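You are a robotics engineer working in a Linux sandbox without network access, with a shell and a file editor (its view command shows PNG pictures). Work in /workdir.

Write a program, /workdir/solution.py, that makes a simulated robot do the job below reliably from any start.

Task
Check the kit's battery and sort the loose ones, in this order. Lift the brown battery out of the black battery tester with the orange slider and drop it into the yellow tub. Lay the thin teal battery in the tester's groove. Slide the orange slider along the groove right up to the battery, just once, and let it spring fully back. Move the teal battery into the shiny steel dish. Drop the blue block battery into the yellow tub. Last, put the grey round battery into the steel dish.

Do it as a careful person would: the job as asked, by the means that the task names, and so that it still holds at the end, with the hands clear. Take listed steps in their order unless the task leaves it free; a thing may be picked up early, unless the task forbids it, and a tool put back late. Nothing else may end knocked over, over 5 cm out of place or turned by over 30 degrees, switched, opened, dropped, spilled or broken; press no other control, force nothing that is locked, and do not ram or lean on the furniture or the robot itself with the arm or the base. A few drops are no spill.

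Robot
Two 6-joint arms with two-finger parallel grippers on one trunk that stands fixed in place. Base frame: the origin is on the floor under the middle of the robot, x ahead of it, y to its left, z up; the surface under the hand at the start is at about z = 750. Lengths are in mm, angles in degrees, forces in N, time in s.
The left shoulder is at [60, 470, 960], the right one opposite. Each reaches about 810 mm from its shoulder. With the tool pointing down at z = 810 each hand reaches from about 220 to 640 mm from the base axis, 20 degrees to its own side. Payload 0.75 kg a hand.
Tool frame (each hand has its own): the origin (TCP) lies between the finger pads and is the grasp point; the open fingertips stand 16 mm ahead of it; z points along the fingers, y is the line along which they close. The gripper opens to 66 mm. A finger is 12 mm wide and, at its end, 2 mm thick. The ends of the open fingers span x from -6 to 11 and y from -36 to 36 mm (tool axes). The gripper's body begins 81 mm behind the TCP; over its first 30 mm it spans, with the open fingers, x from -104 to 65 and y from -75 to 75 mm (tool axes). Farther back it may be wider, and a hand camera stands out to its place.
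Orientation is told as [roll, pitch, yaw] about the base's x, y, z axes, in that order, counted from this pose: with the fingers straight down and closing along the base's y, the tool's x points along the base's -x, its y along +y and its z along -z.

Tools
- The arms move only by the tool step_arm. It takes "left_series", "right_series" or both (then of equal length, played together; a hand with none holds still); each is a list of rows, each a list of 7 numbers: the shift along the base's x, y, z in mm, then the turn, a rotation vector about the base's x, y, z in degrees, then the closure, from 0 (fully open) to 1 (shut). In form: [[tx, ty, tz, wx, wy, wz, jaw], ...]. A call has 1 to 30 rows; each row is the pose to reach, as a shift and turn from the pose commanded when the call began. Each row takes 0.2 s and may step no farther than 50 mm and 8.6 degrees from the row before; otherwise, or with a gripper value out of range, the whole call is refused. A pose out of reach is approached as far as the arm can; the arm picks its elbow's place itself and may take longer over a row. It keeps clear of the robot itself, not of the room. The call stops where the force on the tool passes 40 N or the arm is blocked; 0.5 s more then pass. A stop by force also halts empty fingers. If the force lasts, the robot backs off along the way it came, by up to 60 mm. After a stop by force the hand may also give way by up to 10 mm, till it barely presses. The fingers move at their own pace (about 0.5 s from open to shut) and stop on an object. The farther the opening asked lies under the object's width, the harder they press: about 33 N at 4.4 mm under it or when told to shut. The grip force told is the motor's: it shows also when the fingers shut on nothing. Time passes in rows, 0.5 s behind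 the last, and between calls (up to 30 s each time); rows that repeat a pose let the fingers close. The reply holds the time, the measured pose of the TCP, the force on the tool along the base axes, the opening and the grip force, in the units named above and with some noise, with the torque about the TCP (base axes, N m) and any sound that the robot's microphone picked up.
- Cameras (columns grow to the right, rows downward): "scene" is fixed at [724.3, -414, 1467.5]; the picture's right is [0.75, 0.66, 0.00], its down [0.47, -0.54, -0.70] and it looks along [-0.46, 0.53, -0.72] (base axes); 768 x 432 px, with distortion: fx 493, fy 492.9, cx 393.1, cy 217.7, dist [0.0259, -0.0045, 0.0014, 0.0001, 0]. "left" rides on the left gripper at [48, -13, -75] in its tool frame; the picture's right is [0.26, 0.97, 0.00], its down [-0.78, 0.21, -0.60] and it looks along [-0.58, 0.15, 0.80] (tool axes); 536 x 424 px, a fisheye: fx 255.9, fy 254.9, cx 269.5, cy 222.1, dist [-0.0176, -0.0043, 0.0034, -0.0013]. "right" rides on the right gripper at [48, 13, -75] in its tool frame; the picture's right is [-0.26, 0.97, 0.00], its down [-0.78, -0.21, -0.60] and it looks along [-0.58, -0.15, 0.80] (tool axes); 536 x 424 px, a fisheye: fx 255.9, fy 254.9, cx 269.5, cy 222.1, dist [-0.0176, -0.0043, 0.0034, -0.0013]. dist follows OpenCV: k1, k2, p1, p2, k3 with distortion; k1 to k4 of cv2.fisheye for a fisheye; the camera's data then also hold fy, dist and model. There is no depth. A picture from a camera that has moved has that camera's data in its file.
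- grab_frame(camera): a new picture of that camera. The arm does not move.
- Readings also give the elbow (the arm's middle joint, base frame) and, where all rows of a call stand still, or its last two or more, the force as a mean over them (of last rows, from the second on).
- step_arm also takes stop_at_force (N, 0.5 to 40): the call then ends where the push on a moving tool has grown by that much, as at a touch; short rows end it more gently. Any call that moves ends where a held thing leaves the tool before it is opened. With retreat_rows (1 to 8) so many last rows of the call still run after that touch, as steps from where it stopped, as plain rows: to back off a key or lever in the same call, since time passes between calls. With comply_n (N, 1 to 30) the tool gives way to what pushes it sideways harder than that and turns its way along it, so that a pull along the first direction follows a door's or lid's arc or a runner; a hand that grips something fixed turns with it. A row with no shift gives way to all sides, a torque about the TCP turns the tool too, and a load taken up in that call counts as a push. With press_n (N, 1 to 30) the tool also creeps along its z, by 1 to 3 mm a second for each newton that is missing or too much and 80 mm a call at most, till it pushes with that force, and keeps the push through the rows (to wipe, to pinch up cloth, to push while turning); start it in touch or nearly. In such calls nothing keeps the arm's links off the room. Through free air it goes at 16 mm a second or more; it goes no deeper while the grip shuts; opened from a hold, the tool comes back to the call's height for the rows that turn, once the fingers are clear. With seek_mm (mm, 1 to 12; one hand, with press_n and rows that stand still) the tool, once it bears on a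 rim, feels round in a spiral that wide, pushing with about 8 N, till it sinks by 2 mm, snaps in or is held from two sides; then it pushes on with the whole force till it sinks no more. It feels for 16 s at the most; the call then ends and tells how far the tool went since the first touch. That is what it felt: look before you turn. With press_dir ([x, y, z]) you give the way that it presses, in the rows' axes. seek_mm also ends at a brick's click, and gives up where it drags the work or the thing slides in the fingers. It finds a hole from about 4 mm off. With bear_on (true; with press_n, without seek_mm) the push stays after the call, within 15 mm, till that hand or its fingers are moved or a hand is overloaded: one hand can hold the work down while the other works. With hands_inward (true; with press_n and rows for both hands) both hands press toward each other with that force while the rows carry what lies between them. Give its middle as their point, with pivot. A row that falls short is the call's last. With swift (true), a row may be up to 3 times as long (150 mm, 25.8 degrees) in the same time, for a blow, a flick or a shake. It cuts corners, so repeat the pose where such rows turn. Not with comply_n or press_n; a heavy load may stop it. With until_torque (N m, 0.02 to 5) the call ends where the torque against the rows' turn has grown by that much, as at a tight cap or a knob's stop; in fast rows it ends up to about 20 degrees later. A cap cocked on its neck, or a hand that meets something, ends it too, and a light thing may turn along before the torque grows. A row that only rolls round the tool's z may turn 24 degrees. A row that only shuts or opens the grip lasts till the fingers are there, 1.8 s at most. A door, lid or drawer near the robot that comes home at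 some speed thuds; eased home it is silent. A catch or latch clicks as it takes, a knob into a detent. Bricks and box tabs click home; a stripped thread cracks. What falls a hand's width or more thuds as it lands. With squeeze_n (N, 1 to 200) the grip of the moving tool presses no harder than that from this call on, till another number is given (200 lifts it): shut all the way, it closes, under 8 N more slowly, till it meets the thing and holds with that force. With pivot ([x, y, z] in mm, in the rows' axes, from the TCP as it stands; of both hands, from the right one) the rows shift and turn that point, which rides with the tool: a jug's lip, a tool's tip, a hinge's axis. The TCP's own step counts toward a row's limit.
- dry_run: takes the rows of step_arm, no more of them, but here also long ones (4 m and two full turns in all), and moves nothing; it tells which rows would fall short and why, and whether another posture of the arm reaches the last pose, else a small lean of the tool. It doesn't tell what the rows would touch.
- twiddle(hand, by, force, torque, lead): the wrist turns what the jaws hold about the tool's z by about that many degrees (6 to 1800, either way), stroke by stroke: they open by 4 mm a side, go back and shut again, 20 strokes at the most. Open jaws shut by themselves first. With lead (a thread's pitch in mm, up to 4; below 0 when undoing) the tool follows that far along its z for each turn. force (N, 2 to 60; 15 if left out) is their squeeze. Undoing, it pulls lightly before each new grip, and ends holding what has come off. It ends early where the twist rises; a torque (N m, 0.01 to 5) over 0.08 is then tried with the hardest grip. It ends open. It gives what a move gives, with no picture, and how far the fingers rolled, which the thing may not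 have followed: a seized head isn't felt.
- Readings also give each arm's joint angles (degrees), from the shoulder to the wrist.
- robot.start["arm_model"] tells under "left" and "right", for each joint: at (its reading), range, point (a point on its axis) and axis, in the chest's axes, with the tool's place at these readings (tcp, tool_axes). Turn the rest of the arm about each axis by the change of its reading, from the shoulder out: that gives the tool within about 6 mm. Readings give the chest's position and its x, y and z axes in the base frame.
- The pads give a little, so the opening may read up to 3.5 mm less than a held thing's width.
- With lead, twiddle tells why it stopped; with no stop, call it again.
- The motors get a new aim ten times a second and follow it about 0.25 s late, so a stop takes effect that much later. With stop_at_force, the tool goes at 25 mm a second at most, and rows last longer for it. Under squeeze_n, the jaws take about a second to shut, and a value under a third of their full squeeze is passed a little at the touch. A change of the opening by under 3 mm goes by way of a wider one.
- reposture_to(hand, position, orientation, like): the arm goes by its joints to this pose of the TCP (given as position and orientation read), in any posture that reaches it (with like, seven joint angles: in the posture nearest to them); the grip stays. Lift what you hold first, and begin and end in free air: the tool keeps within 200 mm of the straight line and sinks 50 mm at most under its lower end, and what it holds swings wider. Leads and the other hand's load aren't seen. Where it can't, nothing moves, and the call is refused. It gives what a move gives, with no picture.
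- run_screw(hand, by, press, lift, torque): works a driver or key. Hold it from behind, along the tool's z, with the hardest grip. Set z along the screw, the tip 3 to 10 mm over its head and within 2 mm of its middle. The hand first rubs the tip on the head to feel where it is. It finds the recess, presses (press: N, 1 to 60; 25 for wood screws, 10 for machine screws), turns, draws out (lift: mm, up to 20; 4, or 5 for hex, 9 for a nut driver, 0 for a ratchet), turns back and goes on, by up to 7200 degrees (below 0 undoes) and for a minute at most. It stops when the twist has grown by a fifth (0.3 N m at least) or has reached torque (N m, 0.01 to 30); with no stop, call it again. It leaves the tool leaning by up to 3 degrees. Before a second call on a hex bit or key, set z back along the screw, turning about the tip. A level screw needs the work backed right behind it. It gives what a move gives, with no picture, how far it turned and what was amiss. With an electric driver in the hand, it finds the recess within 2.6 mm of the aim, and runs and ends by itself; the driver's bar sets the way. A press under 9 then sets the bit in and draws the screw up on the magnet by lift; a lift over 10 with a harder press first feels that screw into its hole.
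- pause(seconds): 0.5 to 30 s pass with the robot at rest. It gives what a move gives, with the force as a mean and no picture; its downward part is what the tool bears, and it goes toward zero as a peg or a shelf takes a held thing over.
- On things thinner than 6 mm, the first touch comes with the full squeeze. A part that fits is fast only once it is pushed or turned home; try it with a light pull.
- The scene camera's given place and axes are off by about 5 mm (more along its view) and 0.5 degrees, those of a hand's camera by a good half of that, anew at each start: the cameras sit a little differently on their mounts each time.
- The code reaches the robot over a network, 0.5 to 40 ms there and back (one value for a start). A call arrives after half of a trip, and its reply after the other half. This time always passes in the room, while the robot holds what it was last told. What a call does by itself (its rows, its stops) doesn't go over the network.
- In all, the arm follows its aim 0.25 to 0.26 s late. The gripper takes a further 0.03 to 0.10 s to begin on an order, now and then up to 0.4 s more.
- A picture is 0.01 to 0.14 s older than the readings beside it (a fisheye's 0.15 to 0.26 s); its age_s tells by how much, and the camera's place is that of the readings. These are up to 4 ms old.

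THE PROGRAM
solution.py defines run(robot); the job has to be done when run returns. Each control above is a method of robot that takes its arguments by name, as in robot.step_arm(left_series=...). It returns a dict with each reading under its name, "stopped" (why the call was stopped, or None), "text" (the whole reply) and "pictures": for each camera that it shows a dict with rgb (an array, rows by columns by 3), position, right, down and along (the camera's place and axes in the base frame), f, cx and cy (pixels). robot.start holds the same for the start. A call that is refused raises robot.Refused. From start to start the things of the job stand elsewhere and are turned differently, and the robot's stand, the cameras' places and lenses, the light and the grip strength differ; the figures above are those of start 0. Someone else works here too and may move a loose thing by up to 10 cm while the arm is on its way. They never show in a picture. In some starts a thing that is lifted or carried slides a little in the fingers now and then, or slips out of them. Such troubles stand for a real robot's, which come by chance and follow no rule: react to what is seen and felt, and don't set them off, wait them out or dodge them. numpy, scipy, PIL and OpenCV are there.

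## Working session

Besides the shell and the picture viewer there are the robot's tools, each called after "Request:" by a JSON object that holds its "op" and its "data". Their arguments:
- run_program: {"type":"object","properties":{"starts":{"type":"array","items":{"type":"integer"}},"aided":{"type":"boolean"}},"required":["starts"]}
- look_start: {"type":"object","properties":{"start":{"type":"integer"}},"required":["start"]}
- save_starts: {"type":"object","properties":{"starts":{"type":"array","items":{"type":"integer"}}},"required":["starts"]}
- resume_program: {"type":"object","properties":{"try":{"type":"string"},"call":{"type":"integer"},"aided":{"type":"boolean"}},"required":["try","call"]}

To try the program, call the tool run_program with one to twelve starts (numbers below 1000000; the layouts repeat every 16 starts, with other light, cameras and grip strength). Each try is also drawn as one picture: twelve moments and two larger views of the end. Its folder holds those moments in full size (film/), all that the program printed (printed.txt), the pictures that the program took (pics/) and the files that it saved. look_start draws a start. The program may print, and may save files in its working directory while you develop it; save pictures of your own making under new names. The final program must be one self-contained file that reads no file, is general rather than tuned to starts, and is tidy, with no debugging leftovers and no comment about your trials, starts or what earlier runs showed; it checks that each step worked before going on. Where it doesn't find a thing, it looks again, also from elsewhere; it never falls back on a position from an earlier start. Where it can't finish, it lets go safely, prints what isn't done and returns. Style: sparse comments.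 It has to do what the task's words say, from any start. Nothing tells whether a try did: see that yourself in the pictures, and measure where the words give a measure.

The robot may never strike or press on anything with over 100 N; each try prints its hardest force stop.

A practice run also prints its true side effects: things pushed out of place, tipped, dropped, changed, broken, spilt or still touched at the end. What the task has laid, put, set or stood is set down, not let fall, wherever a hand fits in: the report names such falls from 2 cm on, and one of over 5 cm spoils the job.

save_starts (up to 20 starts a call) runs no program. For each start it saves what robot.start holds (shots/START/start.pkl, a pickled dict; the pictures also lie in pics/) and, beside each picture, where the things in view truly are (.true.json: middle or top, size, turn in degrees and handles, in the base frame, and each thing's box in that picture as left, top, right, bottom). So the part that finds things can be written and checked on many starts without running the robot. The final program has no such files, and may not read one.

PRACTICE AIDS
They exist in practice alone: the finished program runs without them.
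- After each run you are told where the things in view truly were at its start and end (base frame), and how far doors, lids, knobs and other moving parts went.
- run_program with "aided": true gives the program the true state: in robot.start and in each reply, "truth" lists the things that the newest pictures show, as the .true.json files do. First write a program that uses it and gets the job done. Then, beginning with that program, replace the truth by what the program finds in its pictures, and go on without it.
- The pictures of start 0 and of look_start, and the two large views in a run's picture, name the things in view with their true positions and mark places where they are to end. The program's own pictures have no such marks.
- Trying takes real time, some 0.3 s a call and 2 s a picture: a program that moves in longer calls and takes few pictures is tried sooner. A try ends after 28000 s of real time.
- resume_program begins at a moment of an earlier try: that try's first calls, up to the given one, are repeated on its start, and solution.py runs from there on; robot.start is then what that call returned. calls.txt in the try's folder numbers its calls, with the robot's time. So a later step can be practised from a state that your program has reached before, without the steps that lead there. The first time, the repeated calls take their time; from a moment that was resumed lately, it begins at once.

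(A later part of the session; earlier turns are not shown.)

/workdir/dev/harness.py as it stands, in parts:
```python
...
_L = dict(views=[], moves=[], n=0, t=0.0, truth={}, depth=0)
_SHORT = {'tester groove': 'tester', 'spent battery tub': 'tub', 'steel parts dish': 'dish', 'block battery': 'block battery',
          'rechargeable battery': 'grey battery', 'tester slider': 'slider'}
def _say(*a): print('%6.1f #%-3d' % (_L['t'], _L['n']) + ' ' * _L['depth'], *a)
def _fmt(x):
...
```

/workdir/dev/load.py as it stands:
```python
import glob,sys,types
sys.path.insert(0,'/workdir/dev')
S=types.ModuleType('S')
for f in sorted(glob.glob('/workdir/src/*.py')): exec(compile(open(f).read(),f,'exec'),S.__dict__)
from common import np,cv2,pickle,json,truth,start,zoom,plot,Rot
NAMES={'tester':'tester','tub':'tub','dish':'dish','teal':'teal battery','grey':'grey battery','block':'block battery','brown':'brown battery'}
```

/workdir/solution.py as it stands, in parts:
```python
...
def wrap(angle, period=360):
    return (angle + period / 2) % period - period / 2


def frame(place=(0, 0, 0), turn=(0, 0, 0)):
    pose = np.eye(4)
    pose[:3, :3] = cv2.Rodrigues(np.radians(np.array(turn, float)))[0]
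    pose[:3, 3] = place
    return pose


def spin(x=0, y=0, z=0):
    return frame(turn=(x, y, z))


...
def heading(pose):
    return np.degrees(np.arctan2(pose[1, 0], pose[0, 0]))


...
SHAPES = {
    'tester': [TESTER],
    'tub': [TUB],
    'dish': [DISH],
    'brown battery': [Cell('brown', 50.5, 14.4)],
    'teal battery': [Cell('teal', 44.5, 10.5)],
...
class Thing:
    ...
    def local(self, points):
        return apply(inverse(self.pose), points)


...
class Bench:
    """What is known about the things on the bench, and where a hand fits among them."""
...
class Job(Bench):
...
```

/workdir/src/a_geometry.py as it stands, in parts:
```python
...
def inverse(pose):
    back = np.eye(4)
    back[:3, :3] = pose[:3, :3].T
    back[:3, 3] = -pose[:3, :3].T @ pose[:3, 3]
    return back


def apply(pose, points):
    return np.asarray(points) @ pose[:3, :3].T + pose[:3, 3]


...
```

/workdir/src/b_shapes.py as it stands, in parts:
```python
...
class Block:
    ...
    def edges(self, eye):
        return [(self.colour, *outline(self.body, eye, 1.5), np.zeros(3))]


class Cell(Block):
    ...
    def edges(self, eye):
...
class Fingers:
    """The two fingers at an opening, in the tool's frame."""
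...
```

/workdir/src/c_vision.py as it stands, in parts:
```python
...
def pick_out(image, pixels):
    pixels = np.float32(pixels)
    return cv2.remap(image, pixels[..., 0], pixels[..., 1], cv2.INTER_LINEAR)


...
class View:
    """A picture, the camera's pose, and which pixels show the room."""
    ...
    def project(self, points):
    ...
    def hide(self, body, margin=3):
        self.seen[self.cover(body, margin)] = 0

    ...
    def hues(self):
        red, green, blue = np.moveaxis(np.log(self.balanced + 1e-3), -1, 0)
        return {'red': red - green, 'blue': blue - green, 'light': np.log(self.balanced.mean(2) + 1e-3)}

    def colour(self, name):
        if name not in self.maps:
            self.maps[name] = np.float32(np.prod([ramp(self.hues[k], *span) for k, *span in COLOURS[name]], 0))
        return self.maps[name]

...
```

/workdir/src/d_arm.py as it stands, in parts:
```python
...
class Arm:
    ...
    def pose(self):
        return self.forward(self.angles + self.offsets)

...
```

Request:
{"op": "run_program", "data": {"starts": [0], "aided": true}}

```text
start 0: the program ran to its end; ended at 141 s after 70 calls; force stops 0; side effects: none; picture: runs/006_start0/film.png
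truly, at the start (base frame, mm): double-a battery middle [370.0, 61.0, 771.0], turned -90.0 degrees; spent battery tub middle [345.0, -130.0, 785.0], turned -90.0 degrees; triple-a battery middle [549.0, 124.0, 755.0], turned -90.0 degrees; tester groove top [370.0, 61.0, 764.0], turned -90.0 degrees; tester slider middle [370.0, 28.0, 773.0], slid to -0.0 (shut 0.0, open 14.0); steel parts dish middle [473.0, -78.0, 758.0], turned -20.0 degrees; block battery middle [304.0, 170.0, 774.0], turned -7.0 degrees; rechargeable battery middle [374.0, 313.0, 757.0], turned -90.0 degrees; triple-a battery middle [368.0, -124.0, 758.0], turned -86.0 degrees; double-a battery middle [325.0, -130.0, 760.0], turned -82.0 degrees; triple-a battery middle [348.0, -133.0, 758.0], turned -99.0 degrees; battery tester middle [360.0, 60.0, 764.0], turned -90.0 degrees; drilled plywood offcut middle [465.0, -212.0, 754.0], turned -8.0 degrees; red holder lead middle [476.0, 186.0, 751.0]; test jig middle [595.0, -145.0, 764.0], turned -94.0 degrees; black motor lead middle [501.0, 285.0, 751.0]
truly, at the end (base frame, mm): double-a battery middle [369.0, 61.0, 771.0], turned -90.0 degrees; spent battery tub middle [345.0, -130.0, 785.0], turned -90.0 degrees; triple-a battery middle [549.0, 124.0, 755.0], turned -90.0 degrees; tester groove top [369.0, 61.0, 764.0], turned -90.0 degrees; tester slider middle [369.0, 28.0, 773.0], slid to -0.0 (shut 0.0, open 14.0); steel parts dish middle [473.0, -78.0, 758.0], turned -20.0 degrees; block battery middle [304.0, 170.0, 774.0], turned -7.0 degrees; rechargeable battery middle [374.0, 313.0, 757.0], turned -90.0 degrees; microfibre cloth middle [292.0, -532.0, 753.0], its own corners [[189.0, -425.0, 753.0], [183.0, -629.0, 753.0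], [389.0, -636.0, 753.0], [395.0, -431.0, 754.0]], 100% lying open; sponge middle [480.0, -460.0, 766.0]; dynamo crank middle [457.0, 687.0, 818.0], turned to 0.0 degrees (shut 0.0, open 360.0); propeller middle [589.0, 571.0, 810.0], turned -82.0 degrees; red motor lead middle [501.0, 291.0, 751.0]; black motor lead middle [501.0, 285.0, 751.0]; hand dynamo middle [460.0, 720.0, 773.0], turned -95.0 degrees; fan switch middle [613.0, 477.0, 776.0], turned to -14.0 degrees (shut -14.0, open 14.0)
truly, parts that move: tester slider slides from 0 (shut) to 14 (open) mm: -0 at the start, -0 to -0 on the way, -0 at the end; dynamo crank turns from 0 (shut) to 360 (open) degrees: 0 at the start, 0 to 0 on the way, 0 at the end; fan switch turns from -14 (shut) to 14 (open) degrees: -14 at the start, -14 to -14 on the way, -14 at the end; connector lever seven turns from 0 (shut) to 16 (open) degrees: -0 at the start, -0 to -0 on the way, -0 at the end; connector lever five turns from 0 (shut) to 16 (open) degrees: -0 at the start, -0 to -0 on the way, -0 at the end; connector lever eight turns from 0 (shut) to 16 (open) degrees: -0 at the start, -0 to -0 on the way, -0 at the end; holder second spring slides from 0 (shut) to 9 (open) mm: -0 at the start, -0 to -0 on the way, -0 at the end; connector lever six turns from 0 (shut) to 16 (open) degrees: -0 at the start, -0 to -0 on the way, -0 at the end
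2.8 -4. ] -4 [2.2s]
  70.5 #34  < find = None  
  70.5 #34  > find dish
  76.5 #36     grip 66.00 = None 66.0 [0.0s]
  76.5 #37     spot dish = True <[485.9 -86.1 755.8] [159.   0.  -0.]>0.70 err [12.9 -8.1 -2.2] -1 [0.6s]
  76.5 #37  < find = None  
  76.5 #37  > find tub
  86.8 #40     grip 66.00 = None 66.0 [0.0s]
  86.8 #41     spot tub = True <[ 345.3 -131.4  782.4] [ 1.  0. -0.]>0.71 err [ 0.3 -1.4 -2.6] 1 [0.4s]
  86.8 #41  < find = None  
  86.8 #41  > bring brown battery tub
  86.8 #41   > find brown battery
  95.8 #44      grip 66.00 = None 66.0 [0.0s]
  95.8 #45      spot brown battery = False  [0.9s]
 101.3 #46      grip 66.00 = None 66.0 [0.0s]
 101.3 #47      spot brown battery = False  [1.1s]
 104.8 #48      grip 66.00 = None 66.0 [0.0s]
 104.8 #49      spot brown battery = False  [1.2s]
 109.3 #51      grip 66.00 = None 66.0 [0.0s]
 109.3 #52      spot brown battery = True <[372.9  60.4 770.8] [89.  0. -0.]>0.25 err [ 2.9 -0.6 -0.2] -1 [1.4s]
 109.3 #52   < find = None  
 109.3 #52   > pick brown battery tub
 109.3 #52      plan_pick brown battery = (right <[372.9  58.1 784.7] [90. -0. 20.]>)  [0.5s]
 121.2 #55      grip 66.00 = None 66.0 [0.0s]
 121.2 #56      track brown battery = True <[369.3  63.4 767.2] [91.  0. -0.]>0.25 err [-0.7  2.4 -3.8] 1 [0.0s]
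 121.2 #56      track tester = True <[369.   60.4 763.8] [91.  0. -0.]>0.62 err [-1.  -0.6 -0.2] 1 [0.0s]
 121.2 #56      plan_pick brown battery = (right <[369.3  61.1 781.1] [91.  0. 20.]>)  [0.2s]
 121.2 #56      hover brown battery = <[369.3  61.1 781.1] [91.  0. 20.]>  [0.9s]
 122.9 #57      grip 22.40 = None 22.0 [0.0s]
 126.4 #61      track brown battery = True <[369.3  70.  763.2] [91.  0. -0.]>0.25 err [-0.7  9.  -7.8] 1 [0.0s]
 127.4 #63      track brown battery = True <[369.3  70.4 762. ] [92.  0. -0.]>0.25 err [-0.7  9.4 -9. ] 2 [0.1s]
 127.4 #63      close_in brown battery = <[369.3  68.2 775.9] [92.  1. 20.]>  [0.2s]
 131.0 #66      touch_down <[369.3  68.2 775.9] [92.  1. 20.]> = 11.56 [ 1.3  3.1 11.6  0.8 -0.2 -0.1] [0.0s]
 131.0 #66      grip 22.40 = None 21.8 [0.0s]
 133.8 #68   < pick = False  
 133.8 #68   > pick brown battery tub
Stopped: no hand can take the brown battery. Not done: drop the brown battery into the tub; lay the teal battery in the groove; push the slider up to the battery; move the teal battery into the dish; drop the block battery into the tub; put the grey battery into the dish.
 133.8 #68  > withdraw
 140.6 #70  < withdraw = None  
 140.6 #70  end
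```

```bash
cd /workdir; head -c 3800 runs/006_start0/printed.txt; sed -i "s|^def _say(\*a): print('%6.1f #%-3d' % (_L\['t'\], _L\['n'\]) + ' ' \* _L\['depth'\], \*a)|_F = open('trace.txt', 'w') if __name__ != '__main__' else None\ndef _say(*a): print('%6.1f #%-3d' % (_L['t'], _L['n']) + ' ' * _L['depth'], *a, file=_F, flush=True)|" dev/harness.py
cat >> dev/load.py <<'E'
def log(run):
    return pickle.load(open(glob.glob(f'/workdir/runs/{run}*/log.pkl')[0],'rb'))
def view(e):
    p=dict(e['lens']);p['rgb']=cv2.imdecode(p['rgb'],1);v=S.View(p,e['pose'])
    for b in S.Fingers(e['opening']).bodies: v.hide(S.apply(e['tool'],b),3 if e['calibrated'] else 10)
    return v
def bgr(v): return v.lens['rgb'][:,:,::-1].copy()
def draw(im,v,shape,pose,c=(0,255,0),k=1,o=(0,0)):
    eye=S.apply(S.inverse(pose),v.pose[:3,3])
    for _,pts,_,_ in shape.edges(eye):
        for u in (v.project(S.apply(pose,pts))-o+.5)*k: cv2.circle(im,(int(u[0]),int(u[1])),int(k>1.5),c,-1)
def crop(v,point,size=160,k=2.,im=None):
    u=v.project(np.array(point,float)[None])[0];o=np.int32(u-size/2)
    src=bgr(v) if im is None else im
    M=np.float32([[k,0,-o[0]*k+(k-1)/2],[0,k,-o[1]*k+(k-1)/2]])
    return cv2.warpAffine(src,M,(int(size*k),)*2,flags=cv2.INTER_CUBIC),o
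def sheet(ims,cols=4,path='/tmp/a.png'):
    ims=[i if i.ndim==3 else cv2.cvtColor(i,cv2.COLOR_GRAY2BGR) for i in ims]
    while len(ims)%cols: ims.append(ims[0]*0)
    cv2.imwrite(path,np.vstack([np.hstack(ims[i:i+cols]) for i in range(0,len(ims),cols)]))
def label(im,t): cv2.putText(im,str(t),(3,14),0,.45,(0,0,255),1,cv2.LINE_AA);return im
E
cd dev; cat > t5.py <<'E'
from load import *
L=log('006');ims=[];ms=[]
for e in L['views']:
    if e['n'] in(45,47,49,52,56,61):
        v=view(e);T=np.array([370,61,771.])
        a,o=crop(v,T,150,1.8);ims.append(label(a,e['n']));ms.append(crop(v,T,150,1.8,np.uint8(255*v.colour('brown')*v.seen))[0])
        if e['n'] in(56,61):
            pts=T+np.array([(x,0,np.sqrt(7.2**2-x*x)) for x in np.linspace(-7,7,9)]+[(10,0,-4),(13,0,-7)])+(0,18,0)
            u=v.project(pts)[None];print(np.array([S.pick_out(v.hues[k],u)[0] for k in v.hues]))
sheet(ims+ms,6)
E
python3 t5.py
```

```text
   0.0 #0   > calibrate right
   0.0 #0    > find tester right
  14.8 #5       grip 66.00 = None 66.0 [0.0s]
  14.8 #6       spot tester = True <[361.2  61.3 770.1] [89.  0. -0.]>0.53 err [-8.8  0.3  6.1] -1 [0.9s]
  14.8 #6    < find = None  
  17.9 #7      grip 66.00 = None 66.0 [0.0s]
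  17.9 #8      spot tester = True <[370.3  55.2 768.6] [86.  0. -0.]>0.60 err [ 0.3 -5.8  4.6] -4 [0.9s]
  21.6 #9      grip 66.00 = None 66.0 [0.0s]
  21.6 #10     spot tester = True <[360.7  55.  762.9] [88.  0. -0.]>0.44 err [-9.3 -6.  -1.1] -2 [0.8s]
  27.2 #11     grip 66.00 = None 66.0 [0.0s]
  27.2 #12     spot tester = True <[363.9  65.7 777.6] [89.  0. -0.]>0.59 err [-6.1  4.7 13.6] -1 [0.8s]
  32.0 #14     grip 66.00 = None 66.0 [0.0s]
  32.0 #15     spot tester = True <[362.   60.8 769.9] [89.  0. -0.]>0.51 err [-8.  -0.2  5.9] -1 [0.8s]
  32.0 #15   offsets True [ 2.   0.7  0.  -6.  -1.1  1. ] mount [ 48.7  12.3 -75.1] res [0.1 0.3 0.8 0.4 0.5 0.6] <[368.4  60.3 764. ] [91.  0. -0.]>
  32.0 #15  < calibrate = None  
  32.0 #15  > calibrate left
  32.0 #15   > find tester left
  45.2 #20      grip 66.00 = None 66.0 [0.0s]
  45.2 #21      spot tester = True <[379.2  62.8 765.7] [89.  0. -0.]>0.58 err [9.2 1.8 1.7] -1 [0.8s]
  45.2 #21   < find = None  
  49.9 #23     grip 66.00 = None 66.0 [0.0s]
  49.9 #24     spot tester = True <[367.9  56.4 765.4] [87.  0. -0.]>0.48 err [-2.1 -4.6  1.4] -3 [0.9s]
  53.6 #25     grip 66.00 = None 66.0 [0.0s]
  53.6 #26     spot tester = True <[374.5  64.2 760.7] [88.  0. -0.]>0.54 err [ 4.5  3.2 -3.3] -2 [0.8s]
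  59.2 #27     grip 66.00 = None 66.0 [0.0s]
  59.2 #28     spot tester = True <[378.5  58.4 770.2] [88.  0. -0.]>0.42 err [ 8.5 -2.6  6.2] -2 [0.8s]
  63.8 #30     grip 66.00 = None 66.0 [0.0s]
  63.8 #31     spot tester = True <[377.9  62.1 764.8] [89.  0. -0.]>0.62 err [7.9 1.1 0.8] -1 [0.8s]
  63.8 #31   offsets True [ 1.7 -0.3  0.4 -3.8 -0.3  2.1] mount [ 48.6 -14.6 -72.6] res [0.8 0.3 0.7 0.6 0.7 0.2] <[373.5  59.  764. ] [89.  0. -0.]>
  63.8 #31  < calibrate = None  
  63.8 #31  > find block battery
  70.5 #33     grip 66.00 = None 66.0 [0.0s]
  70.5 #34     spot block battery = True <[307.8 167.2 770. ] [169.   0.  -0.]>0.56 err [ 3.8 -2.8 -4. ] -4 [2.2s]
  70.5 #34  < find = None  
  70.5 #34  > find dish
  76.5 #36     grip 66.00 = None 66.0 [0.0s]
  76.5 #37     spot dish = True <[485.9 -86.1 755.8] [159.   0.  -0.]>0.70 err [12.9 -8.1 -2.2] -1 [0.6s]
  76.5 #37  < find = None  
  76.5 #37  > find tub
  86.8 #40     grip 66.00 = None 66.0 [0.0s]
  86.8 #41     spot tub = True <[ 345.3 -131.4  782.4] [ 1.  0. -0.]>0.71 err [ 0.3 -1.4 -2.6] 1 [0.4s]
  86.8 #41  < find = None  
  86.8 #41  > bring brown battery tub
  86.8 #41   > find brown battery
  95.8 #44      grip 66.00 = None 66.0 [0.0s]
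  95.8 #45      spot brown battery = False  [0.9s]
 101.3 #46      grip 66.00 = None 66.0 [0.0s]
 101.3 #47      spot brown battery = False  [1.1s]
 104.8 #48      grip 66.00 = None 66.0 [0.0s]
 104.8 #49      spot brown battery = False  [1.2s]
 109.3 #51      grip 66.00 = None 66.0 [0.0s]
 109.3 #52      spot brown battery = True <[372.9  60.4 770.8] [89.  0. -0.]>0.25 err [ 2.9 -0.6 -0.2] -1 [1.4s]
 109.3 #52   < find = None  
 109.3 #52   > pick brown battery tub
 109.3 #52      plan_pick brown battery = (right <[372.9  58.1 784.7] [90. -0. 20.]>)  [0.5s]
 121.2 #55      grip 66.00 = None 66.0 [0.0s]
 121.2 #56      track brown battery = True <[369.3  63.4 767.2] [91.  0. -0.]>0.25 err [-0.7  2.4 -3.8] 1 [0.0s]
 121.2 #56      track tester = True <[369.   60.4 763.8] [91.  0. -0.]>0.62 err [-1.  -0.6 -0.2] 1 [0.0s]
 121.2 #56      plan_pick brown battery = (right <[369.3  61.1 781.1] [91.  0. 20.]>)  [0.2s]
 121.2 #56      hover brown battery = <[369.3  61.1 781.1] [91.  0. 20.]>  [0.9s]
 122.9[[ 0.18 -0.04  0.    0.22  0.04  0.1   0.21  0.08 -0.02 -0.1  -0.  ]
 [ 0.06  0.14  0.12  0.03  0.07  0.04 -0.04  0.02  0.09  0.16  0.01]
 [-0.98 -0.2  -0.27 -0.74 -0.3  -0.4  -0.68 -0.68 -1.41 -0.92 -0.3 ]]
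[[ 0.13 -0.07  0.11  0.21  0.03  0.14  0.07  0.02 -0.09 -0.04  0.02]
 [ 0.06  0.13  0.09  0.02  0.06 -0.   -0.01  0.05  0.19  0.05 -0.04]
 [-0.79 -0.18 -0.62 -0.86 -0.41 -0.64 -0.38 -1.33 -1.47 -1.05 -0.22]]
```

View /tmp/a.png

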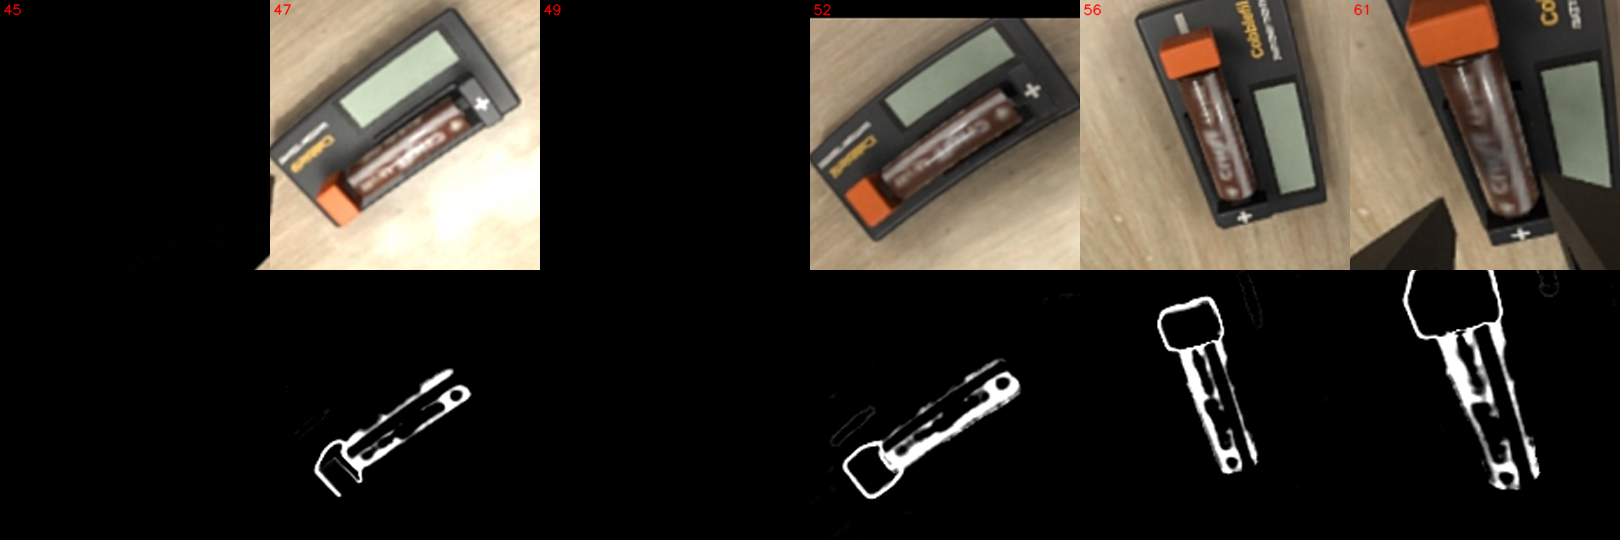

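```bash
cd /workdir; cat > dev/cheat.py <<'E'


# ==== truth in place of vision
_CELL = {}
def _true(job, name):
    for x in _L['truth'].get('list', []):
        k = _SHORT.get(x['name']); p = np.array(x.get('centre', x.get('top', (0, 0, 0))), float)
        if x['name'].endswith('-a battery') and not ('tub' in job.things and np.abs(job.things['tub'].local(p)[:2]).max() < 45):
            k = 'brown battery' if x['name'].startswith('double') else 'teal battery'
        if k == name:
            shape = SHAPES[name][0]
            yaw = x['yaw'] + 180 * (name == 'tester')
            if name == 'block battery': p[2] -= 1
            return Thing(shape, frame(p, (0, 0, yaw)))
def _spot(self, name, near=None, reach=None):
    t = _true(self, name)
    if t is None: return False
    old = self.things.get(name)
    if old is not None and name != 'tester' and abs(wrap(heading(old.pose) - heading(t.pose))) > 90: t.pose = t.pose @ spin(z=180)
    if name != 'tester' or not self.arm.calibrated and False: self.things[name] = t; return True
    _L['tester'] = t.pose
    return _real_spot(self, name, near if near is not None else t.place, reach or 40)
_real_spot = Bench.spot
Job.spot = Job.track = _spot
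_ls = least_squares
def least_squares(f, x0):
    return _ls(lambda x: np.r_[f(x), (x[6:8] - _L['tester'][:2, 3]) / 0.3, (x[8] - heading(_L['tester'])) / 0.2], x0)
E
cat src/*.py dev/harness.py dev/cheat.py > solution.py
```

```text
(no output)
```

Request:
{"op": "run_program", "data": {"starts": [0,30,46], "aided": true}}

```text
start 0: the program ran to its end; ended at 219 s after 152 calls; force stops 0; side effects: kit cell is still touched; picture: runs/007_start0/film.png
truly, at the start (base frame, mm): double-a battery middle [370.0, 61.0, 771.0], turned -90.0 degrees; spent battery tub middle [345.0, -130.0, 785.0], turned -90.0 degrees; triple-a battery middle [549.0, 124.0, 755.0], turned -90.0 degrees; tester groove top [370.0, 61.0, 764.0], turned -90.0 degrees; tester slider middle [370.0, 28.0, 773.0], slid to -0.0 (shut 0.0, open 14.0); steel parts dish middle [473.0, -78.0, 758.0], turned -20.0 degrees; block battery middle [304.0, 170.0, 774.0], turned -7.0 degrees; rechargeable battery middle [374.0, 313.0, 757.0], turned -90.0 degrees; triple-a battery middle [368.0, -124.0, 758.0], turned -86.0 degrees; double-a battery middle [325.0, -130.0, 760.0], turned -82.0 degrees; triple-a battery middle [348.0, -133.0, 758.0], turned -99.0 degrees; battery tester middle [360.0, 60.0, 764.0], turned -90.0 degrees; drilled plywood offcut middle [465.0, -212.0, 754.0], turned -8.0 degrees; red holder lead middle [476.0, 186.0, 751.0]; test jig middle [595.0, -145.0, 764.0], turned -94.0 degrees; black motor lead middle [501.0, 285.0, 751.0]
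truly, at the end (base frame, mm): double-a battery middle [334.0, -120.0, 760.0], turned -95.0 degrees; spent battery tub middle [345.0, -130.0, 785.0], turned -90.0 degrees; triple-a battery middle [298.0, 468.0, 1033.0], turned -1.0 degrees; tester groove top [372.0, 60.0, 764.0], turned -90.0 degrees; tester slider middle [372.0, 26.0, 773.0], slid to -0.0 (shut 0.0, open 14.0); steel parts dish middle [473.0, -78.0, 758.0], turned -20.0 degrees; block battery middle [304.0, 170.0, 774.0], turned -7.0 degrees; rechargeable battery middle [374.0, 313.0, 757.0], turned -90.0 degrees; microfibre cloth middle [292.0, -532.0, 753.0], its own corners [[189.0, -425.0, 753.0], [183.0, -629.0, 753.0], [389.0, -636.0, 753.0], [395.0, -431.0, 754.0]], 100% lying open; sponge middle [480.0, -460.0, 766.0]; dynamo crank middle [457.0, 687.0, 818.0], turned to 0.0 degrees (shut 0.0, open 360.0); propeller middle [589.0, 571.0, 810.0], turned -82.0 degrees; black motor lead middle [501.0, 285.0, 751.0]; hand dynamo middle [460.0, 720.0, 773.0], turned -95.0 degrees; fan switch middle [613.0, 477.0, 776.0], turned to -14.0 degrees (shut -14.0, open 14.0); black panel lead middle [586.0, 405.0, 751.0]
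truly, parts that move: tester slider slides from 0 (shut) to 14 (open) mm: -0 at the start, -0 to -0 on the way, -0 at the end; dynamo crank turns from 0 (shut) to 360 (open) degrees: 0 at the start, 0 to 0 on the way, 0 at the end; fan switch turns from -14 (shut) to 14 (open) degrees: -14 at the start, -14 to -14 on the way, -14 at the end; connector lever seven turns from 0 (shut) to 16 (open) degrees: -0 at the start, -0 to -0 on the way, -0 at the end; connector lever five turns from 0 (shut) to 16 (open) degrees: -0 at the start, -0 to -0 on the way, -0 at the end; connector lever eight turns from 0 (shut) to 16 (open) degrees: -0 at the start, -0 to -0 on the way, -0 at the end; holder second spring slides from 0 (shut) to 9 (open) mm: -0 at the start, -0 to -0 on the way, -0 at the end; connector lever six turns from 0 (shut) to 16 (open) degrees: -0 at the start, -0 to -0 on the way, -0 at the end
Stopped: the teal battery cannot be set down. Not done: lay the teal battery in the groove; push the slider up to the battery; move the teal battery into the dish; drop the block battery into the tub; put the grey battery into the dish.

start 30: the program ran to its end; ended at 241 s after 174 calls; force stops 0; side effects: kit cell is still touched; picture: runs/007_start30/film.png
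truly, at the start (base frame, mm): double-a battery middle [370.0, 111.0, 771.0], turned -90.0 degrees; spent battery tub middle [345.0, -80.0, 785.0], turned -90.0 degrees; triple-a battery middle [549.0, 174.0, 755.0], turned -90.0 degrees; tester groove top [370.0, 111.0, 764.0], turned -90.0 degrees; tester slider middle [370.0, 78.0, 773.0], slid to -0.0 (shut 0.0, open 14.0); steel parts dish middle [478.0, 49.0, 758.0], turned 71.0 degrees; block battery middle [257.0, 216.0, 774.0], turned -58.0 degrees; rechargeable battery middle [365.0, 352.0, 757.0], turned -76.0 degrees; double-a battery middle [325.0, -80.0, 760.0], turned -82.0 degrees; triple-a battery middle [368.0, -74.0, 758.0], turned -86.0 degrees; triple-a battery middle [348.0, -83.0, 758.0], turned -99.0 degrees; battery tester middle [360.0, 110.0, 764.0], turned -90.0 degrees; drilled plywood offcut middle [465.0, -162.0, 754.0], turned -8.0 degrees; test jig middle [595.0, -95.0, 764.0], turned -94.0 degrees; sprung jaw middle [601.0, -124.0, 767.0], slid to -0.0 (shut 0.0, open 3.0); large pulley middle [515.0, 306.0, 751.0], turned -103.0 degrees
truly, at the end (base frame, mm): double-a battery middle [333.0, -78.0, 760.0], turned -85.0 degrees; spent battery tub middle [345.0, -80.0, 785.0], turned -90.0 degrees; triple-a battery middle [297.0, 466.0, 1036.0], turned 0.0 degrees; tester groove top [366.0, 108.0, 764.0], turned -89.0 degrees; tester slider middle [367.0, 75.0, 773.0], slid to -0.0 (shut 0.0, open 14.0); steel parts dish middle [478.0, 49.0, 758.0], turned 71.0 degrees; block battery middle [257.0, 216.0, 774.0], turned -58.0 degrees; rechargeable battery middle [365.0, 352.0, 757.0], turned -76.0 degrees; microfibre cloth middle [292.0, -482.0, 753.0], its own corners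 [[189.0, -375.0, 753.0], [183.0, -579.0, 753.0], [389.0, -586.0, 753.0], [395.0, -381.0, 754.0]], 100% lying open; sponge middle [480.0, -410.0, 766.0]; dynamo crank middle [457.0, 737.0, 818.0], turned to 0.0 degrees (shut 0.0, open 360.0); large pulley middle [515.0, 306.0, 751.0], turned -103.0 degrees; drive belt middle [520.0, 306.0, 751.0]; round motor middle [546.0, 333.0, 756.0], turned -90.0 degrees; propeller middle [589.0, 621.0, 810.0], turned -82.0 degrees; red holder lead middle [476.0, 236.0, 751.0]
truly, parts that move: tester slider slides from 0 (shut) to 14 (open) mm: -0 at the start, -0 to -0 on the way, -0 at the end; sprung jaw slides from 0 (shut) to 3 (open) mm: -0 at the start, -0 to -0 on the way, -0 at the end; dynamo crank turns from 0 (shut) to 360 (open) degrees: 0 at the start, 0 to 0 on the way, 0 at the end; connector lever seven turns from 0 (shut) to 16 (open) degrees: -0 at the start, -0 to -0 on the way, -0 at the end; connector lever five turns from 0 (shut) to 16 (open) degrees: -0 at the start, -0 to -0 on the way, -0 at the end; connector lever one turns from 0 (shut) to 16 (open) degrees: -0 at the start, -0 to -0 on the way, -0 at the end; holder second spring slides from 0 (shut) to 9 (open) mm: -0 at the start, -0 to -0 on the way, -0 at the end; holder first spring slides from 0 (shut) to 9 (open) mm: -0 at the start, -0 to -0 on the way, -0 at the end
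Stopped: the teal battery cannot be set down. Not done: lay the teal battery in the groove; push the slider up to the battery; move the teal battery into the dish; drop the block battery into the tub; put the grey battery into the dish.

start 46: the program ran to its end; ended at 7 s after 3 calls; force stops 0; side effects: none; picture: runs/007_start46/film.png
truly, at the start (base frame, mm): double-a battery middle [370.0, 111.0, 771.0], turned -90.0 degrees; spent battery tub middle [345.0, -80.0, 785.0], turned -90.0 degrees; triple-a battery middle [549.0, 174.0, 755.0], turned -90.0 degrees; tester groove top [370.0, 111.0, 764.0], turned -90.0 degrees; tester slider middle [370.0, 78.0, 773.0], slid to -0.0 (shut 0.0, open 14.0); steel parts dish middle [478.0, 49.0, 758.0], turned 71.0 degrees; block battery middle [257.0, 216.0, 774.0], turned -58.0 degrees; rechargeable battery middle [365.0, 352.0, 757.0], turned -76.0 degrees; double-a battery middle [325.0, -80.0, 760.0], turned -82.0 degrees; triple-a battery middle [368.0, -74.0, 758.0], turned -86.0 degrees; triple-a battery middle [348.0, -83.0, 758.0], turned -99.0 degrees; battery tester middle [360.0, 110.0, 764.0], turned -90.0 degrees; drilled plywood offcut middle [465.0, -162.0, 754.0], turned -8.0 degrees; test jig middle [595.0, -95.0, 764.0], turned -94.0 degrees; sprung jaw middle [601.0, -124.0, 767.0], slid to -0.0 (shut 0.0, open 3.0); black test lead middle [655.0, -67.0, 776.0]
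truly, at the end (base frame, mm): double-a battery middle [370.0, 111.0, 771.0], turned -90.0 degrees; spent battery tub middle [345.0, -80.0, 785.0], turned -90.0 degrees; triple-a battery middle [549.0, 174.0, 755.0], turned -90.0 degrees; tester groove top [370.0, 111.0, 764.0], turned -90.0 degrees; tester slider middle [370.0, 78.0, 773.0], slid to -0.0 (shut 0.0, open 14.0); steel parts dish middle [478.0, 49.0, 758.0], turned 71.0 degrees; block battery middle [257.0, 216.0, 774.0], turned -58.0 degrees; rechargeable battery middle [365.0, 352.0, 757.0], turned -76.0 degrees; microfibre cloth middle [292.0, -482.0, 753.0], its own corners [[189.0, -375.0, 753.0], [183.0, -579.0, 753.0], [389.0, -586.0, 753.0], [395.0, -381.0, 754.0]], 100% lying open; sponge middle [480.0, -410.0, 766.0]; red motor lead middle [502.0, 341.0, 751.0]; black motor lead middle [501.0, 335.0, 751.0]; dynamo crank middle [457.0, 737.0, 818.0], turned to 0.0 degrees (shut 0.0, open 360.0); large pulley middle [515.0, 306.0, 751.0], turned -103.0 degrees; drive belt middle [520.0, 306.0, 751.0]; round motor middle [546.0, 333.0, 756.0], turned -90.0 degrees
truly, parts that move: tester slider slides from 0 (shut) to 14 (open) mm: -0 at the start, -0 to -0 on the way, -0 at the end; sprung jaw slides from 0 (shut) to 3 (open) mm: -0 at the start, -0 to -0 on the way, -0 at the end; dynamo crank turns from 0 (shut) to 360 (open) degrees: 0 at the start, 0 to 0 on the way, 0 at the end
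Stopped: a place that has to be looked at is out of reach. Not done: find the tester, the tub and the dish; drop the brown battery into the tub; lay the teal battery in the groove; push the slider up to the battery; move the teal battery into the dish; drop the block battery into the tub; put the grey battery into the dish.
```

```bash
cd /workdir; sed -n '/bring brown/,$p' runs/007_start0/trace.txt | grep -v "grip 66" | cut -c1-170 | head -62; cat runs/007_start46/trace.txt
```

```text
  78.8 #39  > bring brown battery tub
  78.8 #39   > find brown battery
  87.1 #43   < find = None  
  87.1 #43   > pick brown battery tub
  87.1 #43      plan_pick brown battery = (right <[370.   58.7 784.8] [90.  0. 20.]>)  [0.3s]
  97.5 #48      plan_pick brown battery = (right <[370.   58.7 784.8] [90.  0. 20.]>)  [0.2s]
  99.3 #49      hover brown battery = <[370.   58.7 784.8] [90.  0. 20.]>  [1.3s]
 100.6 #50      grip 22.40 = None 22.0 [0.0s]
 106.0 #56      close_in brown battery = <[370.   58.7 784.8] [90.  0. 20.]>  [0.1s]
 114.2 #64      touch_down <[370.   58.7 784.8] [90.  0. 20.]> = -2.67 [ 1.5  1.1 -2.7  0.5 -0.3 -0.2] [0.0s]
 115.5 #65      grip 0 = None 19.1 [0.0s]
 116.7 #66      grip 22.40 = None 22.4 [0.0s]
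 118.6 #67   < pick = False  
 118.6 #67   > pick brown battery tub
 118.6 #67      plan_pick brown battery = (right <[370.   58.7 784.8] [90.  0. 20.]>)  [0.2s]
 121.0 #70      plan_pick brown battery = (right <[371.   59.7 784.8] [90.  0. 20.]>)  [0.2s]
 121.0 #70      hover brown battery = <[371.   59.7 784.8] [90.  0. 20.]>  [1.2s]
 123.3 #71      grip 22.40 = None 22.6 [0.0s]
 126.8 #75      close_in brown battery = <[371.   59.7 784.8] [90.  0. 20.]>  [0.1s]
 132.9 #81      touch_down <[371.   59.7 784.8] [90.  0. 20.]> = 2.83 [ 0.6  1.6  2.8  0.3 -0.4  0.1] [0.0s]
 134.2 #82      grip 0 = None 12.6 [0.0s]
 137.4 #84   < pick = True  
 137.4 #84   > put brown battery tub
 137.4 #85      check_load = None [ 7.8 -0.5 15.9] -23 [0.0s]
 137.4 #85      check_load = None [ 7.6 -0.6 16.2] -23 [0.0s]
 141.9 #89      check_load = None [ 7.6 -0.6 16.2] -23 [0.0s]
 141.9 #89      hover tub = <[ 345.8 -122.4  816.2] [80.  0. -0.]>  [0.2s]
 145.2 #91      grip 22.40 = None 22.6 [0.0s]
 149.4 #95   < put = True  
 149.4 #95   > is_done brown battery tub
 149.4 #95   < is_done = True  
 149.4 #95  < bring = None  
 149.4 #95  > bring teal battery tester
 149.4 #95   > find teal battery
 159.2 #99   < find = None  
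 159.2 #99   > pick teal battery tester
 159.2 #99      plan_pick teal battery = (left <[547.3 118.8 768.6] [-91.  -7. -10.]>)  [0.2s]
 162.6 #101     plan_pick teal battery = (left <[547.3 118.8 768.6] [-91.  -7. -10.]>)  [0.3s]
 162.6 #101     hover teal battery = <[547.3 118.8 768.6] [-91.  -7. -10.]>  [0.6s]
 164.2 #102     grip 18.50 = None 18.9 [0.0s]
 168.9 #105     close_in teal battery = None  [0.0s]
 168.9 #105  < pick = False  
 168.9 #105  > pick teal battery tester
 168.9 #105     plan_pick teal battery = (left <[547.3 118.8 768.6] [-91.  -7. -10.]>)  [0.2s]
 170.7 #107     plan_pick teal battery = (left <[547.3 118.8 768.6] [-91.  -7. -10.]>)  [0.2s]
 170.7 #107     hover teal battery = <[547.3 118.8 768.6] [-91.  -7. -10.]>  [0.5s]
 172.4 #108     grip 18.50 = None 18.5 [0.0s]
 178.4 #114     close_in teal battery = <[547.3 118.8 768.6] [-91.  -7. -10.]>  [0.1s]
 182.6 #118     touch_down <[547.3 118.8 768.6] [-91.  -7. -10.]> = 1.16 [ 1.6 -0.   1.2 -0.  -0.2  0.1] [0.0s]
 183.9 #119     grip 0 = None 8.8 [0.0s]
 187.6 #121  < pick = True  
 187.6 #121  > put teal battery tester
 187.6 #122     check_load = None [ 7.   0.5 14.7] 10 [0.0s]
 187.6 #122     check_load = None [ 6.9  0.6 15.6] 11 [0.0s]
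 191.8 #126     check_load = None [ 7.5  0.5 14.7] 12 [0.0s]
 191.8 #126     hover tester = <[372.1  55.1 785.1] [-90.  -0. -12.]>  [0.7s]
 195.6 #129     close_in tester = None  [0.1s]
 195.6 #130     check_load = None [ 7.8  0.5 14.7] 13 [0.0s]
 195.6 #130     check_load = None [ 7.8  0.6 15.1] 14 [0.0s]
 195.6 #131     check_load = None [ 7.9  0.6 15.4] 14 [0.0s]
 195.6 #131     hover tester = <[371.8  55.6 786. ] [-90.  -0. -14.]>  [0.6s]
 202.3 #137     close_in tester = None  [0.1s]
   0.0 #0   > calibrate right
   0.0 #0    > find tester right
   6.5 #3   > withdraw
   6.5 #3   < withdraw = None  
   6.5 #3   end
```

```bash
cd /workdir/dev; cat > moves.py <<'E'
from load import *
import sys
L=log(sys.argv[1]);a,b=map(int,sys.argv[2:4])
np.set_printoptions(precision=1,suppress=True,linewidth=200)
for n,side,a0,want,got,lead,d,k,F in L['moves']:
    if a<=n<=b: print(n,side[0],k,'q',got.round().astype(int),'dq',want-a0,'err',got-want,'mm',d[:3],'F',np.round(F).astype(int))
E
python3 moves.py 007_start0 44 112
```

```text
44 l 13 q [ -1 -11 103   4  86  -1] dq [ -4.  -63.8  53.5  -0.1  15.3   0. ] err [ 0.1 -0.9 -2.2 -0.1  1.2  0.1] mm [ 3.   0.4 15.1] F [12  1  4]
45 r 20 q [ 54  59  44  19  62 -40] dq [ 55.6  70.6 -61.6  12.3 -24.1 -39. ] err [-0.   1.   0.4  0.3  0.  -0. ] mm [ -2.7  -2.7 -13.3] F [-16 -22   1]
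46 r 2 q [ 54  59  44  19  62 -41] dq [ 0.  -1.  -0.4 -0.3 -0.   0. ] err [-0.   1.  -0.2  0.1 -0.  -0.3] mm [-0.3 -0.7 -9.4] F [ 3  4 -4]
47 r 1 q [ 54  59  44  19  62 -40] dq [ 0.  -1.   0.2 -0.1  0.   0.3] err [-0.   0.8 -0.3  0.1  0.  -0.2] mm [ 0.1 -0.3 -6.6] F [12 15 -6]
49 r 1 q [ 54  58  44  18  62 -40] dq [ 0.  -0.8  0.3 -0.1 -0.   0.2] err [ 0.1 -0.2  0.2 -0.1 -0.1  0.6] mm [-0.9  0.3  1.5] F [12 16 -4]
51 r 5 q [ 54  60  48  20  55 -42] dq [-0.1  3.9  2.8  1.  -6.5 -2.3] err [ 0.2 -1.4  1.3  0.2 -0.4 -0.1] mm [-3.1  0.2  7.5] F [3 6 5]
52 r 1 q [ 54  62  48  20  55 -43] dq [-0.2  1.4 -1.3 -0.2  0.4  0.1] err [ 0.  -0.3  1.4  0.3 -0.9 -0.7] mm [-2.4 -2.6 -4.3] F [ -7 -10   4]
53 r 1 q [ 54  62  47  19  55 -42] dq [-0.   0.3 -1.4 -0.3  0.9  0.7] err [-0.   0.1  0.1 -0.3 -0.1  0.1] mm [ 0.3 -1.  -2.4] F [-16 -22   2]
54 r 1 q [ 54  62  46  19  56 -41] dq [ 0.  -0.1 -0.1  0.3  0.1 -0.1] err [-0.   0.1 -0.8 -0.2  0.5  0.7] mm [1.7 1.2 2.9] F [-2 -2 -4]
55 r 1 q [ 54  62  46  20  56 -42] dq [ 0.  -0.1  0.8  0.2 -0.5 -0.7] err [-0.1  0.2 -0.6  0.3 -0.  -0.2] mm [1.3 2.2 1.6] F [15 20 -3]
57 r 3 q [ 54  64  48  20  53 -43] dq [ 0.1  1.9  1.2  0.2 -2.6 -0.6] err [ 0.  -0.   0.2  0.4  0.2 -0.6] mm [-2.1 -0.4 -0.6] F [2 5 5]
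58 r 1 q [ 54  64  48  20  53 -43] dq [-0.   0.  -0.2 -0.4 -0.2  0.6] err [ 0.   0.1  0.2 -0.  -0.  -0.1] mm [-0.8 -1.1 -2.1] F [-13 -18   4]
59 r 1 q [ 54  64  47  20  53 -43] dq [-0.  -0.1 -0.2  0.   0.   0.1] err [-0.  -0.1 -0.3 -0.  -0.3  0.1] mm [1.7 1.9 2.5] F [-6 -7 -5]
60 r 1 q [ 54  64  48  20  53 -43] dq [ 0.   0.1  0.3  0.   0.3 -0.1] err [ 0.   0.   0.6 -0.2 -0.4  0.2] mm [-0.7 -1.8 -3.5] F [6 6 4]
61 r 1 q [ 54  64  48  20  53 -43] dq [-0.  -0.  -0.6  0.2  0.4 -0.2] err [-0.   0.   0.3  0.5  0.2 -0.1] mm [-2.2 -1.  -1.7] F [-15 -18   3]
62 r 2 q [ 54  65  47  20  53 -43] dq [ 0.   0.5 -0.2 -0.4 -0.8 -0.1] err [-0.   0.1 -0.6 -0.2  0.6  0.4] mm [0.8 0.7 1.5] F [-11 -12   4]
63 r 2 q [ 54  65  48  20  52 -43] dq [ 0.   0.1  0.7  0.2 -0.8 -0.5] err [-0.1 -0.   0.1  0.1 -0.6 -0.1] mm [1.6 1.2 0.6] F [6 8 6]
64 r 2 q [ 54  65  48  20  52 -43] dq [ 0.1  0.4 -0.  -0.1  0.2 -0. ] err [-0.1 -0.4  0.1  0.1 -0.3  0. ] mm [1.5 1.1 3.9] F [-4 -8  6]
67 r 6 q [ 54  60  43  18  62 -40] dq [-0.  -6.5 -3.6 -1.6  9.8  2.9] err [ 0.1  1.4 -0.9 -0.4  0.2  0.4] mm [ 0.8  0.6 -9.9] F [-1 -2 -9]
68 r 1 q [ 54  58  43  18  63 -40] dq [-0.  -1.4  0.9  0.1  0.3 -0.2] err [ 0.1  0.2 -0.9 -0.3  0.6  0.3] mm [0.6 1.2 2. ] F [ 4  5 -8]
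72 r 5 q [ 54  61  47  19  55 -42] dq [-0.   4.1  3.2  1.  -7.1 -1.9] err [-0.  -1.   1.1  0.  -0.7 -0.4] mm [ 0.3 -0.8  4.9] F [3 6 5]
73 r 1 q [ 54  62  47  20  55 -42] dq [ 0.   1.  -1.1 -0.   0.7  0.4] err [-0.  -0.1  1.1  0.2 -0.5 -0.4] mm [-1.9 -2.6 -4.6] F [-15 -22   2]
74 r 1 q [ 54  62  46  20  57 -42] dq [ 0.   0.1 -1.1 -0.2  0.5  0.4] err [ 0.   0.2 -0.4  0.1  0.6  0.1] mm [-0.8  0.1 -0.3] F [-16 -22   2]
76 r 2 q [ 54  64  47  20  53 -42] dq [-0.   1.8  1.   0.3 -3.2 -0.8] err [ 0.1 -0.2  0.1 -0.  -0.3  0.3] mm [-0.3  1.3  2. ] F [3 5 5]
77 r 1 q [ 54  64  47  20  53 -43] dq [-0.1  0.2 -0.1  0.   0.3 -0.3] err [ 0.   0.2  0.   0.3  0.1 -0.5] mm [-1.2 -0.2 -1.6] F [-13 -16   4]
78 r 1 q [ 54  64  46  20  53 -43] dq [-0.  -0.2 -0.  -0.3 -0.1  0.5] err [ 0.   0.2 -0.6 -0.3  0.1  0. ] mm [1.9 1.5 1.3] F [-7 -7 -6]
79 r 1 q [ 54  64  47  20  53 -43] dq [-0.  -0.2  0.6  0.3 -0.1 -0. ] err [ 0.   0.2 -0.2 -0.  -0.2  0.1] mm [ 0.9  1.  -0.7] F [16 23 -4]
80 r 1 q [ 54  64  47  20  54 -43] dq [-0.  -0.2  0.2  0.   0.2 -0.1] err [-0.   0.1  0.3  0.2  0.2  0.1] mm [-1.6 -1.7 -2.2] F [ 7 11 -6]
81 r 2 q [ 54  65  47  20  53 -43] dq [ 0.   0.5 -0.2 -0.1 -0.9 -0.3] err [ 0.1 -0.3 -0.2 -0.2  0.   0.1] mm [0.6 1.6 4.1] F [ -9 -10   4]
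83 r 4 q [ 54  63  46  19  56 -42] dq [-0.2 -2.1 -0.3 -0.3  3.3  0.8] err [-0.1  0.8 -0.4 -0.1  0.9 -0.2] mm [-0.6 -3.6 -7.4] F [-1 -1 -9]
84 r 5 q [ 54  59  41  18  65 -40] dq [ 0.  -4.7 -3.7 -1.1  8.2  2.2] err [-0.1  0.4 -1.  -0.2  0.3  0.5] mm [2.9 1.4 1.4] F [-2 -2 -8]
86 r 8 q [ 49  33  79   6  66 -31] dq [ -5.2 -23.9  38.7 -12.2   0.4   8.5] err [-0.  -1.6 -1.  -0.3  1.1 -0.2] mm [ 3.7  2.4 17.4] F [11 14 -3]
87 r 2 q [ 49  33  81   6  65 -31] dq [ 0.   1.6  1.   0.3 -1.1  0.2] err [-0.  -1.6  0.5  0.1 -0.1  0.1] mm [-0.4 -0.  10. ] F [4 4 5]
88 r 1 q [ 49  35  81   6  65 -31] dq [ 0.   1.6 -0.5 -0.1  0.1 -0.1] err [ 0.1 -0.3  0.4  0.  -0.1  0.2] mm [-1.5 -1.   0.5] F [-10 -14   0]
90 r 6 q [ 49  41  84   6  56 -31] dq [-0.1  6.2  2.9 -0.  -9.1 -0.2] err [-0.  -0.2  0.2 -0.1 -0.  -0.1] mm [-0.3 -1.   0.4] F [0 1 5]
92 r 5 q [ 49  39  82   6  60 -31] dq [ 0.  -2.6 -1.3  0.2  3.7  0.1] err [-0.1  0.4 -0.3 -0.2  0.6  0.2] mm [ 0.3 -1.6 -1.7] F [-1 -2 -9]
93 r 2 q [ 49  36  81   6  63 -31] dq [ 0.1 -2.4 -0.9  0.2  2.5 -0.2] err [-0.1  0.1 -0.6  0.2  0.6  0. ] mm [0.9 1.2 1.9] F [  0  -1 -10]
96 r 14 q [  0 -12 105   5  86   1] dq [-50.5 -48.1  26.6  -0.2  21.8  29.8] err [ 2.1 -0.5 -1.9 -1.2  1.   2.5] mm [ 3.4  5.1 12.3] F [13  1  5]
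97 l 17 q [-37  59  43   4  68  -1] dq [-35.6  70.4 -62.3   0.1 -16.3  -0.1] err [ 0.1 -0.2  2.4 -0.  -1.4  0. ] mm [ -4.3   4.  -11. ] F [-19  15   1]
98 l 2 q [-37  60  41   4  70  -1] dq [-0.1  0.2 -2.4  0.   1.4 -0. ] err [-0.1  0.2 -0.5  0.1  0.1 -0.1] mm [ 0.8 -1.7  0.8] F [-22  17  -2]
100 l 12 q [-35  62  36  -3  71  57] dq [ 1.3  1.5 -2.5 -4.7 -0.  57.6] err [ 0.5  1.2 -2.4 -1.8  1.6  1. ] mm [ 1.9 -2.1  0.5] F [-24  17  -1]
103 l 6 q [-36  67  43  -2  60  57] dq [ -0.5   3.3   7.6   1.6 -11.5  -0.1] err [ 0.3  0.7  0.9 -0.4 -0.6  0.4] mm [ -2.7   3.7 -11.5] F [ 7 -5  3]
104 l 2 q [-36  67  43  -1  61  57] dq [-0.3 -0.7 -0.9  0.4  0.6 -0.4] err [-0.   0.7  0.4  0.1  0.   0.2] mm [-3.6  2.3 -9.5] F [ 4 -2 -7]
105 l 5 q [-36  62  36  -1  72  57] dq [ 0.  -5.7 -4.7  0.4 10.3 -0.9] err [ 0.   1.1 -1.8 -0.1  0.8  0.5] mm [ 2.3 -1.9 -1.8] F [-2  2 -8]
109 l 7 q [-36  65  44  -1  60  57] dq [  0.    4.1   6.7  -0.5 -11.5   0.6] err [ 0.1 -0.7  1.  -0.  -0.3  0.3] mm [-1.1  2.1  1.6] F [ 6 -4  5]
110 l 1 q [-36  65  44  -1  60  57] dq [-0.1  0.7 -1.   0.   0.3 -0.3] err [ 0.1 -0.4  1.2  0.  -0.6  0.2] mm [-1.7  2.2 -1.6] F [-14   9   4]
111 l 1 q [-36  66  42  -1  61  57] dq [-0.1  0.4 -1.2 -0.   0.6 -0.2] err [-0.   0.3 -0.2 -0.1  0.1 -0.2] mm [-0.6 -0.2 -2.3] F [-22  17   2]
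112 l 1 q [-36  66  43  -1  61  57] dq [ 0.  -0.3  0.2  0.1 -0.1  0.2] err [-0.1  0.3  0.1 -0.1  0.1 -0. ] mm [-2.   0.3 -3.6] F [ 22 -16  -6]
```

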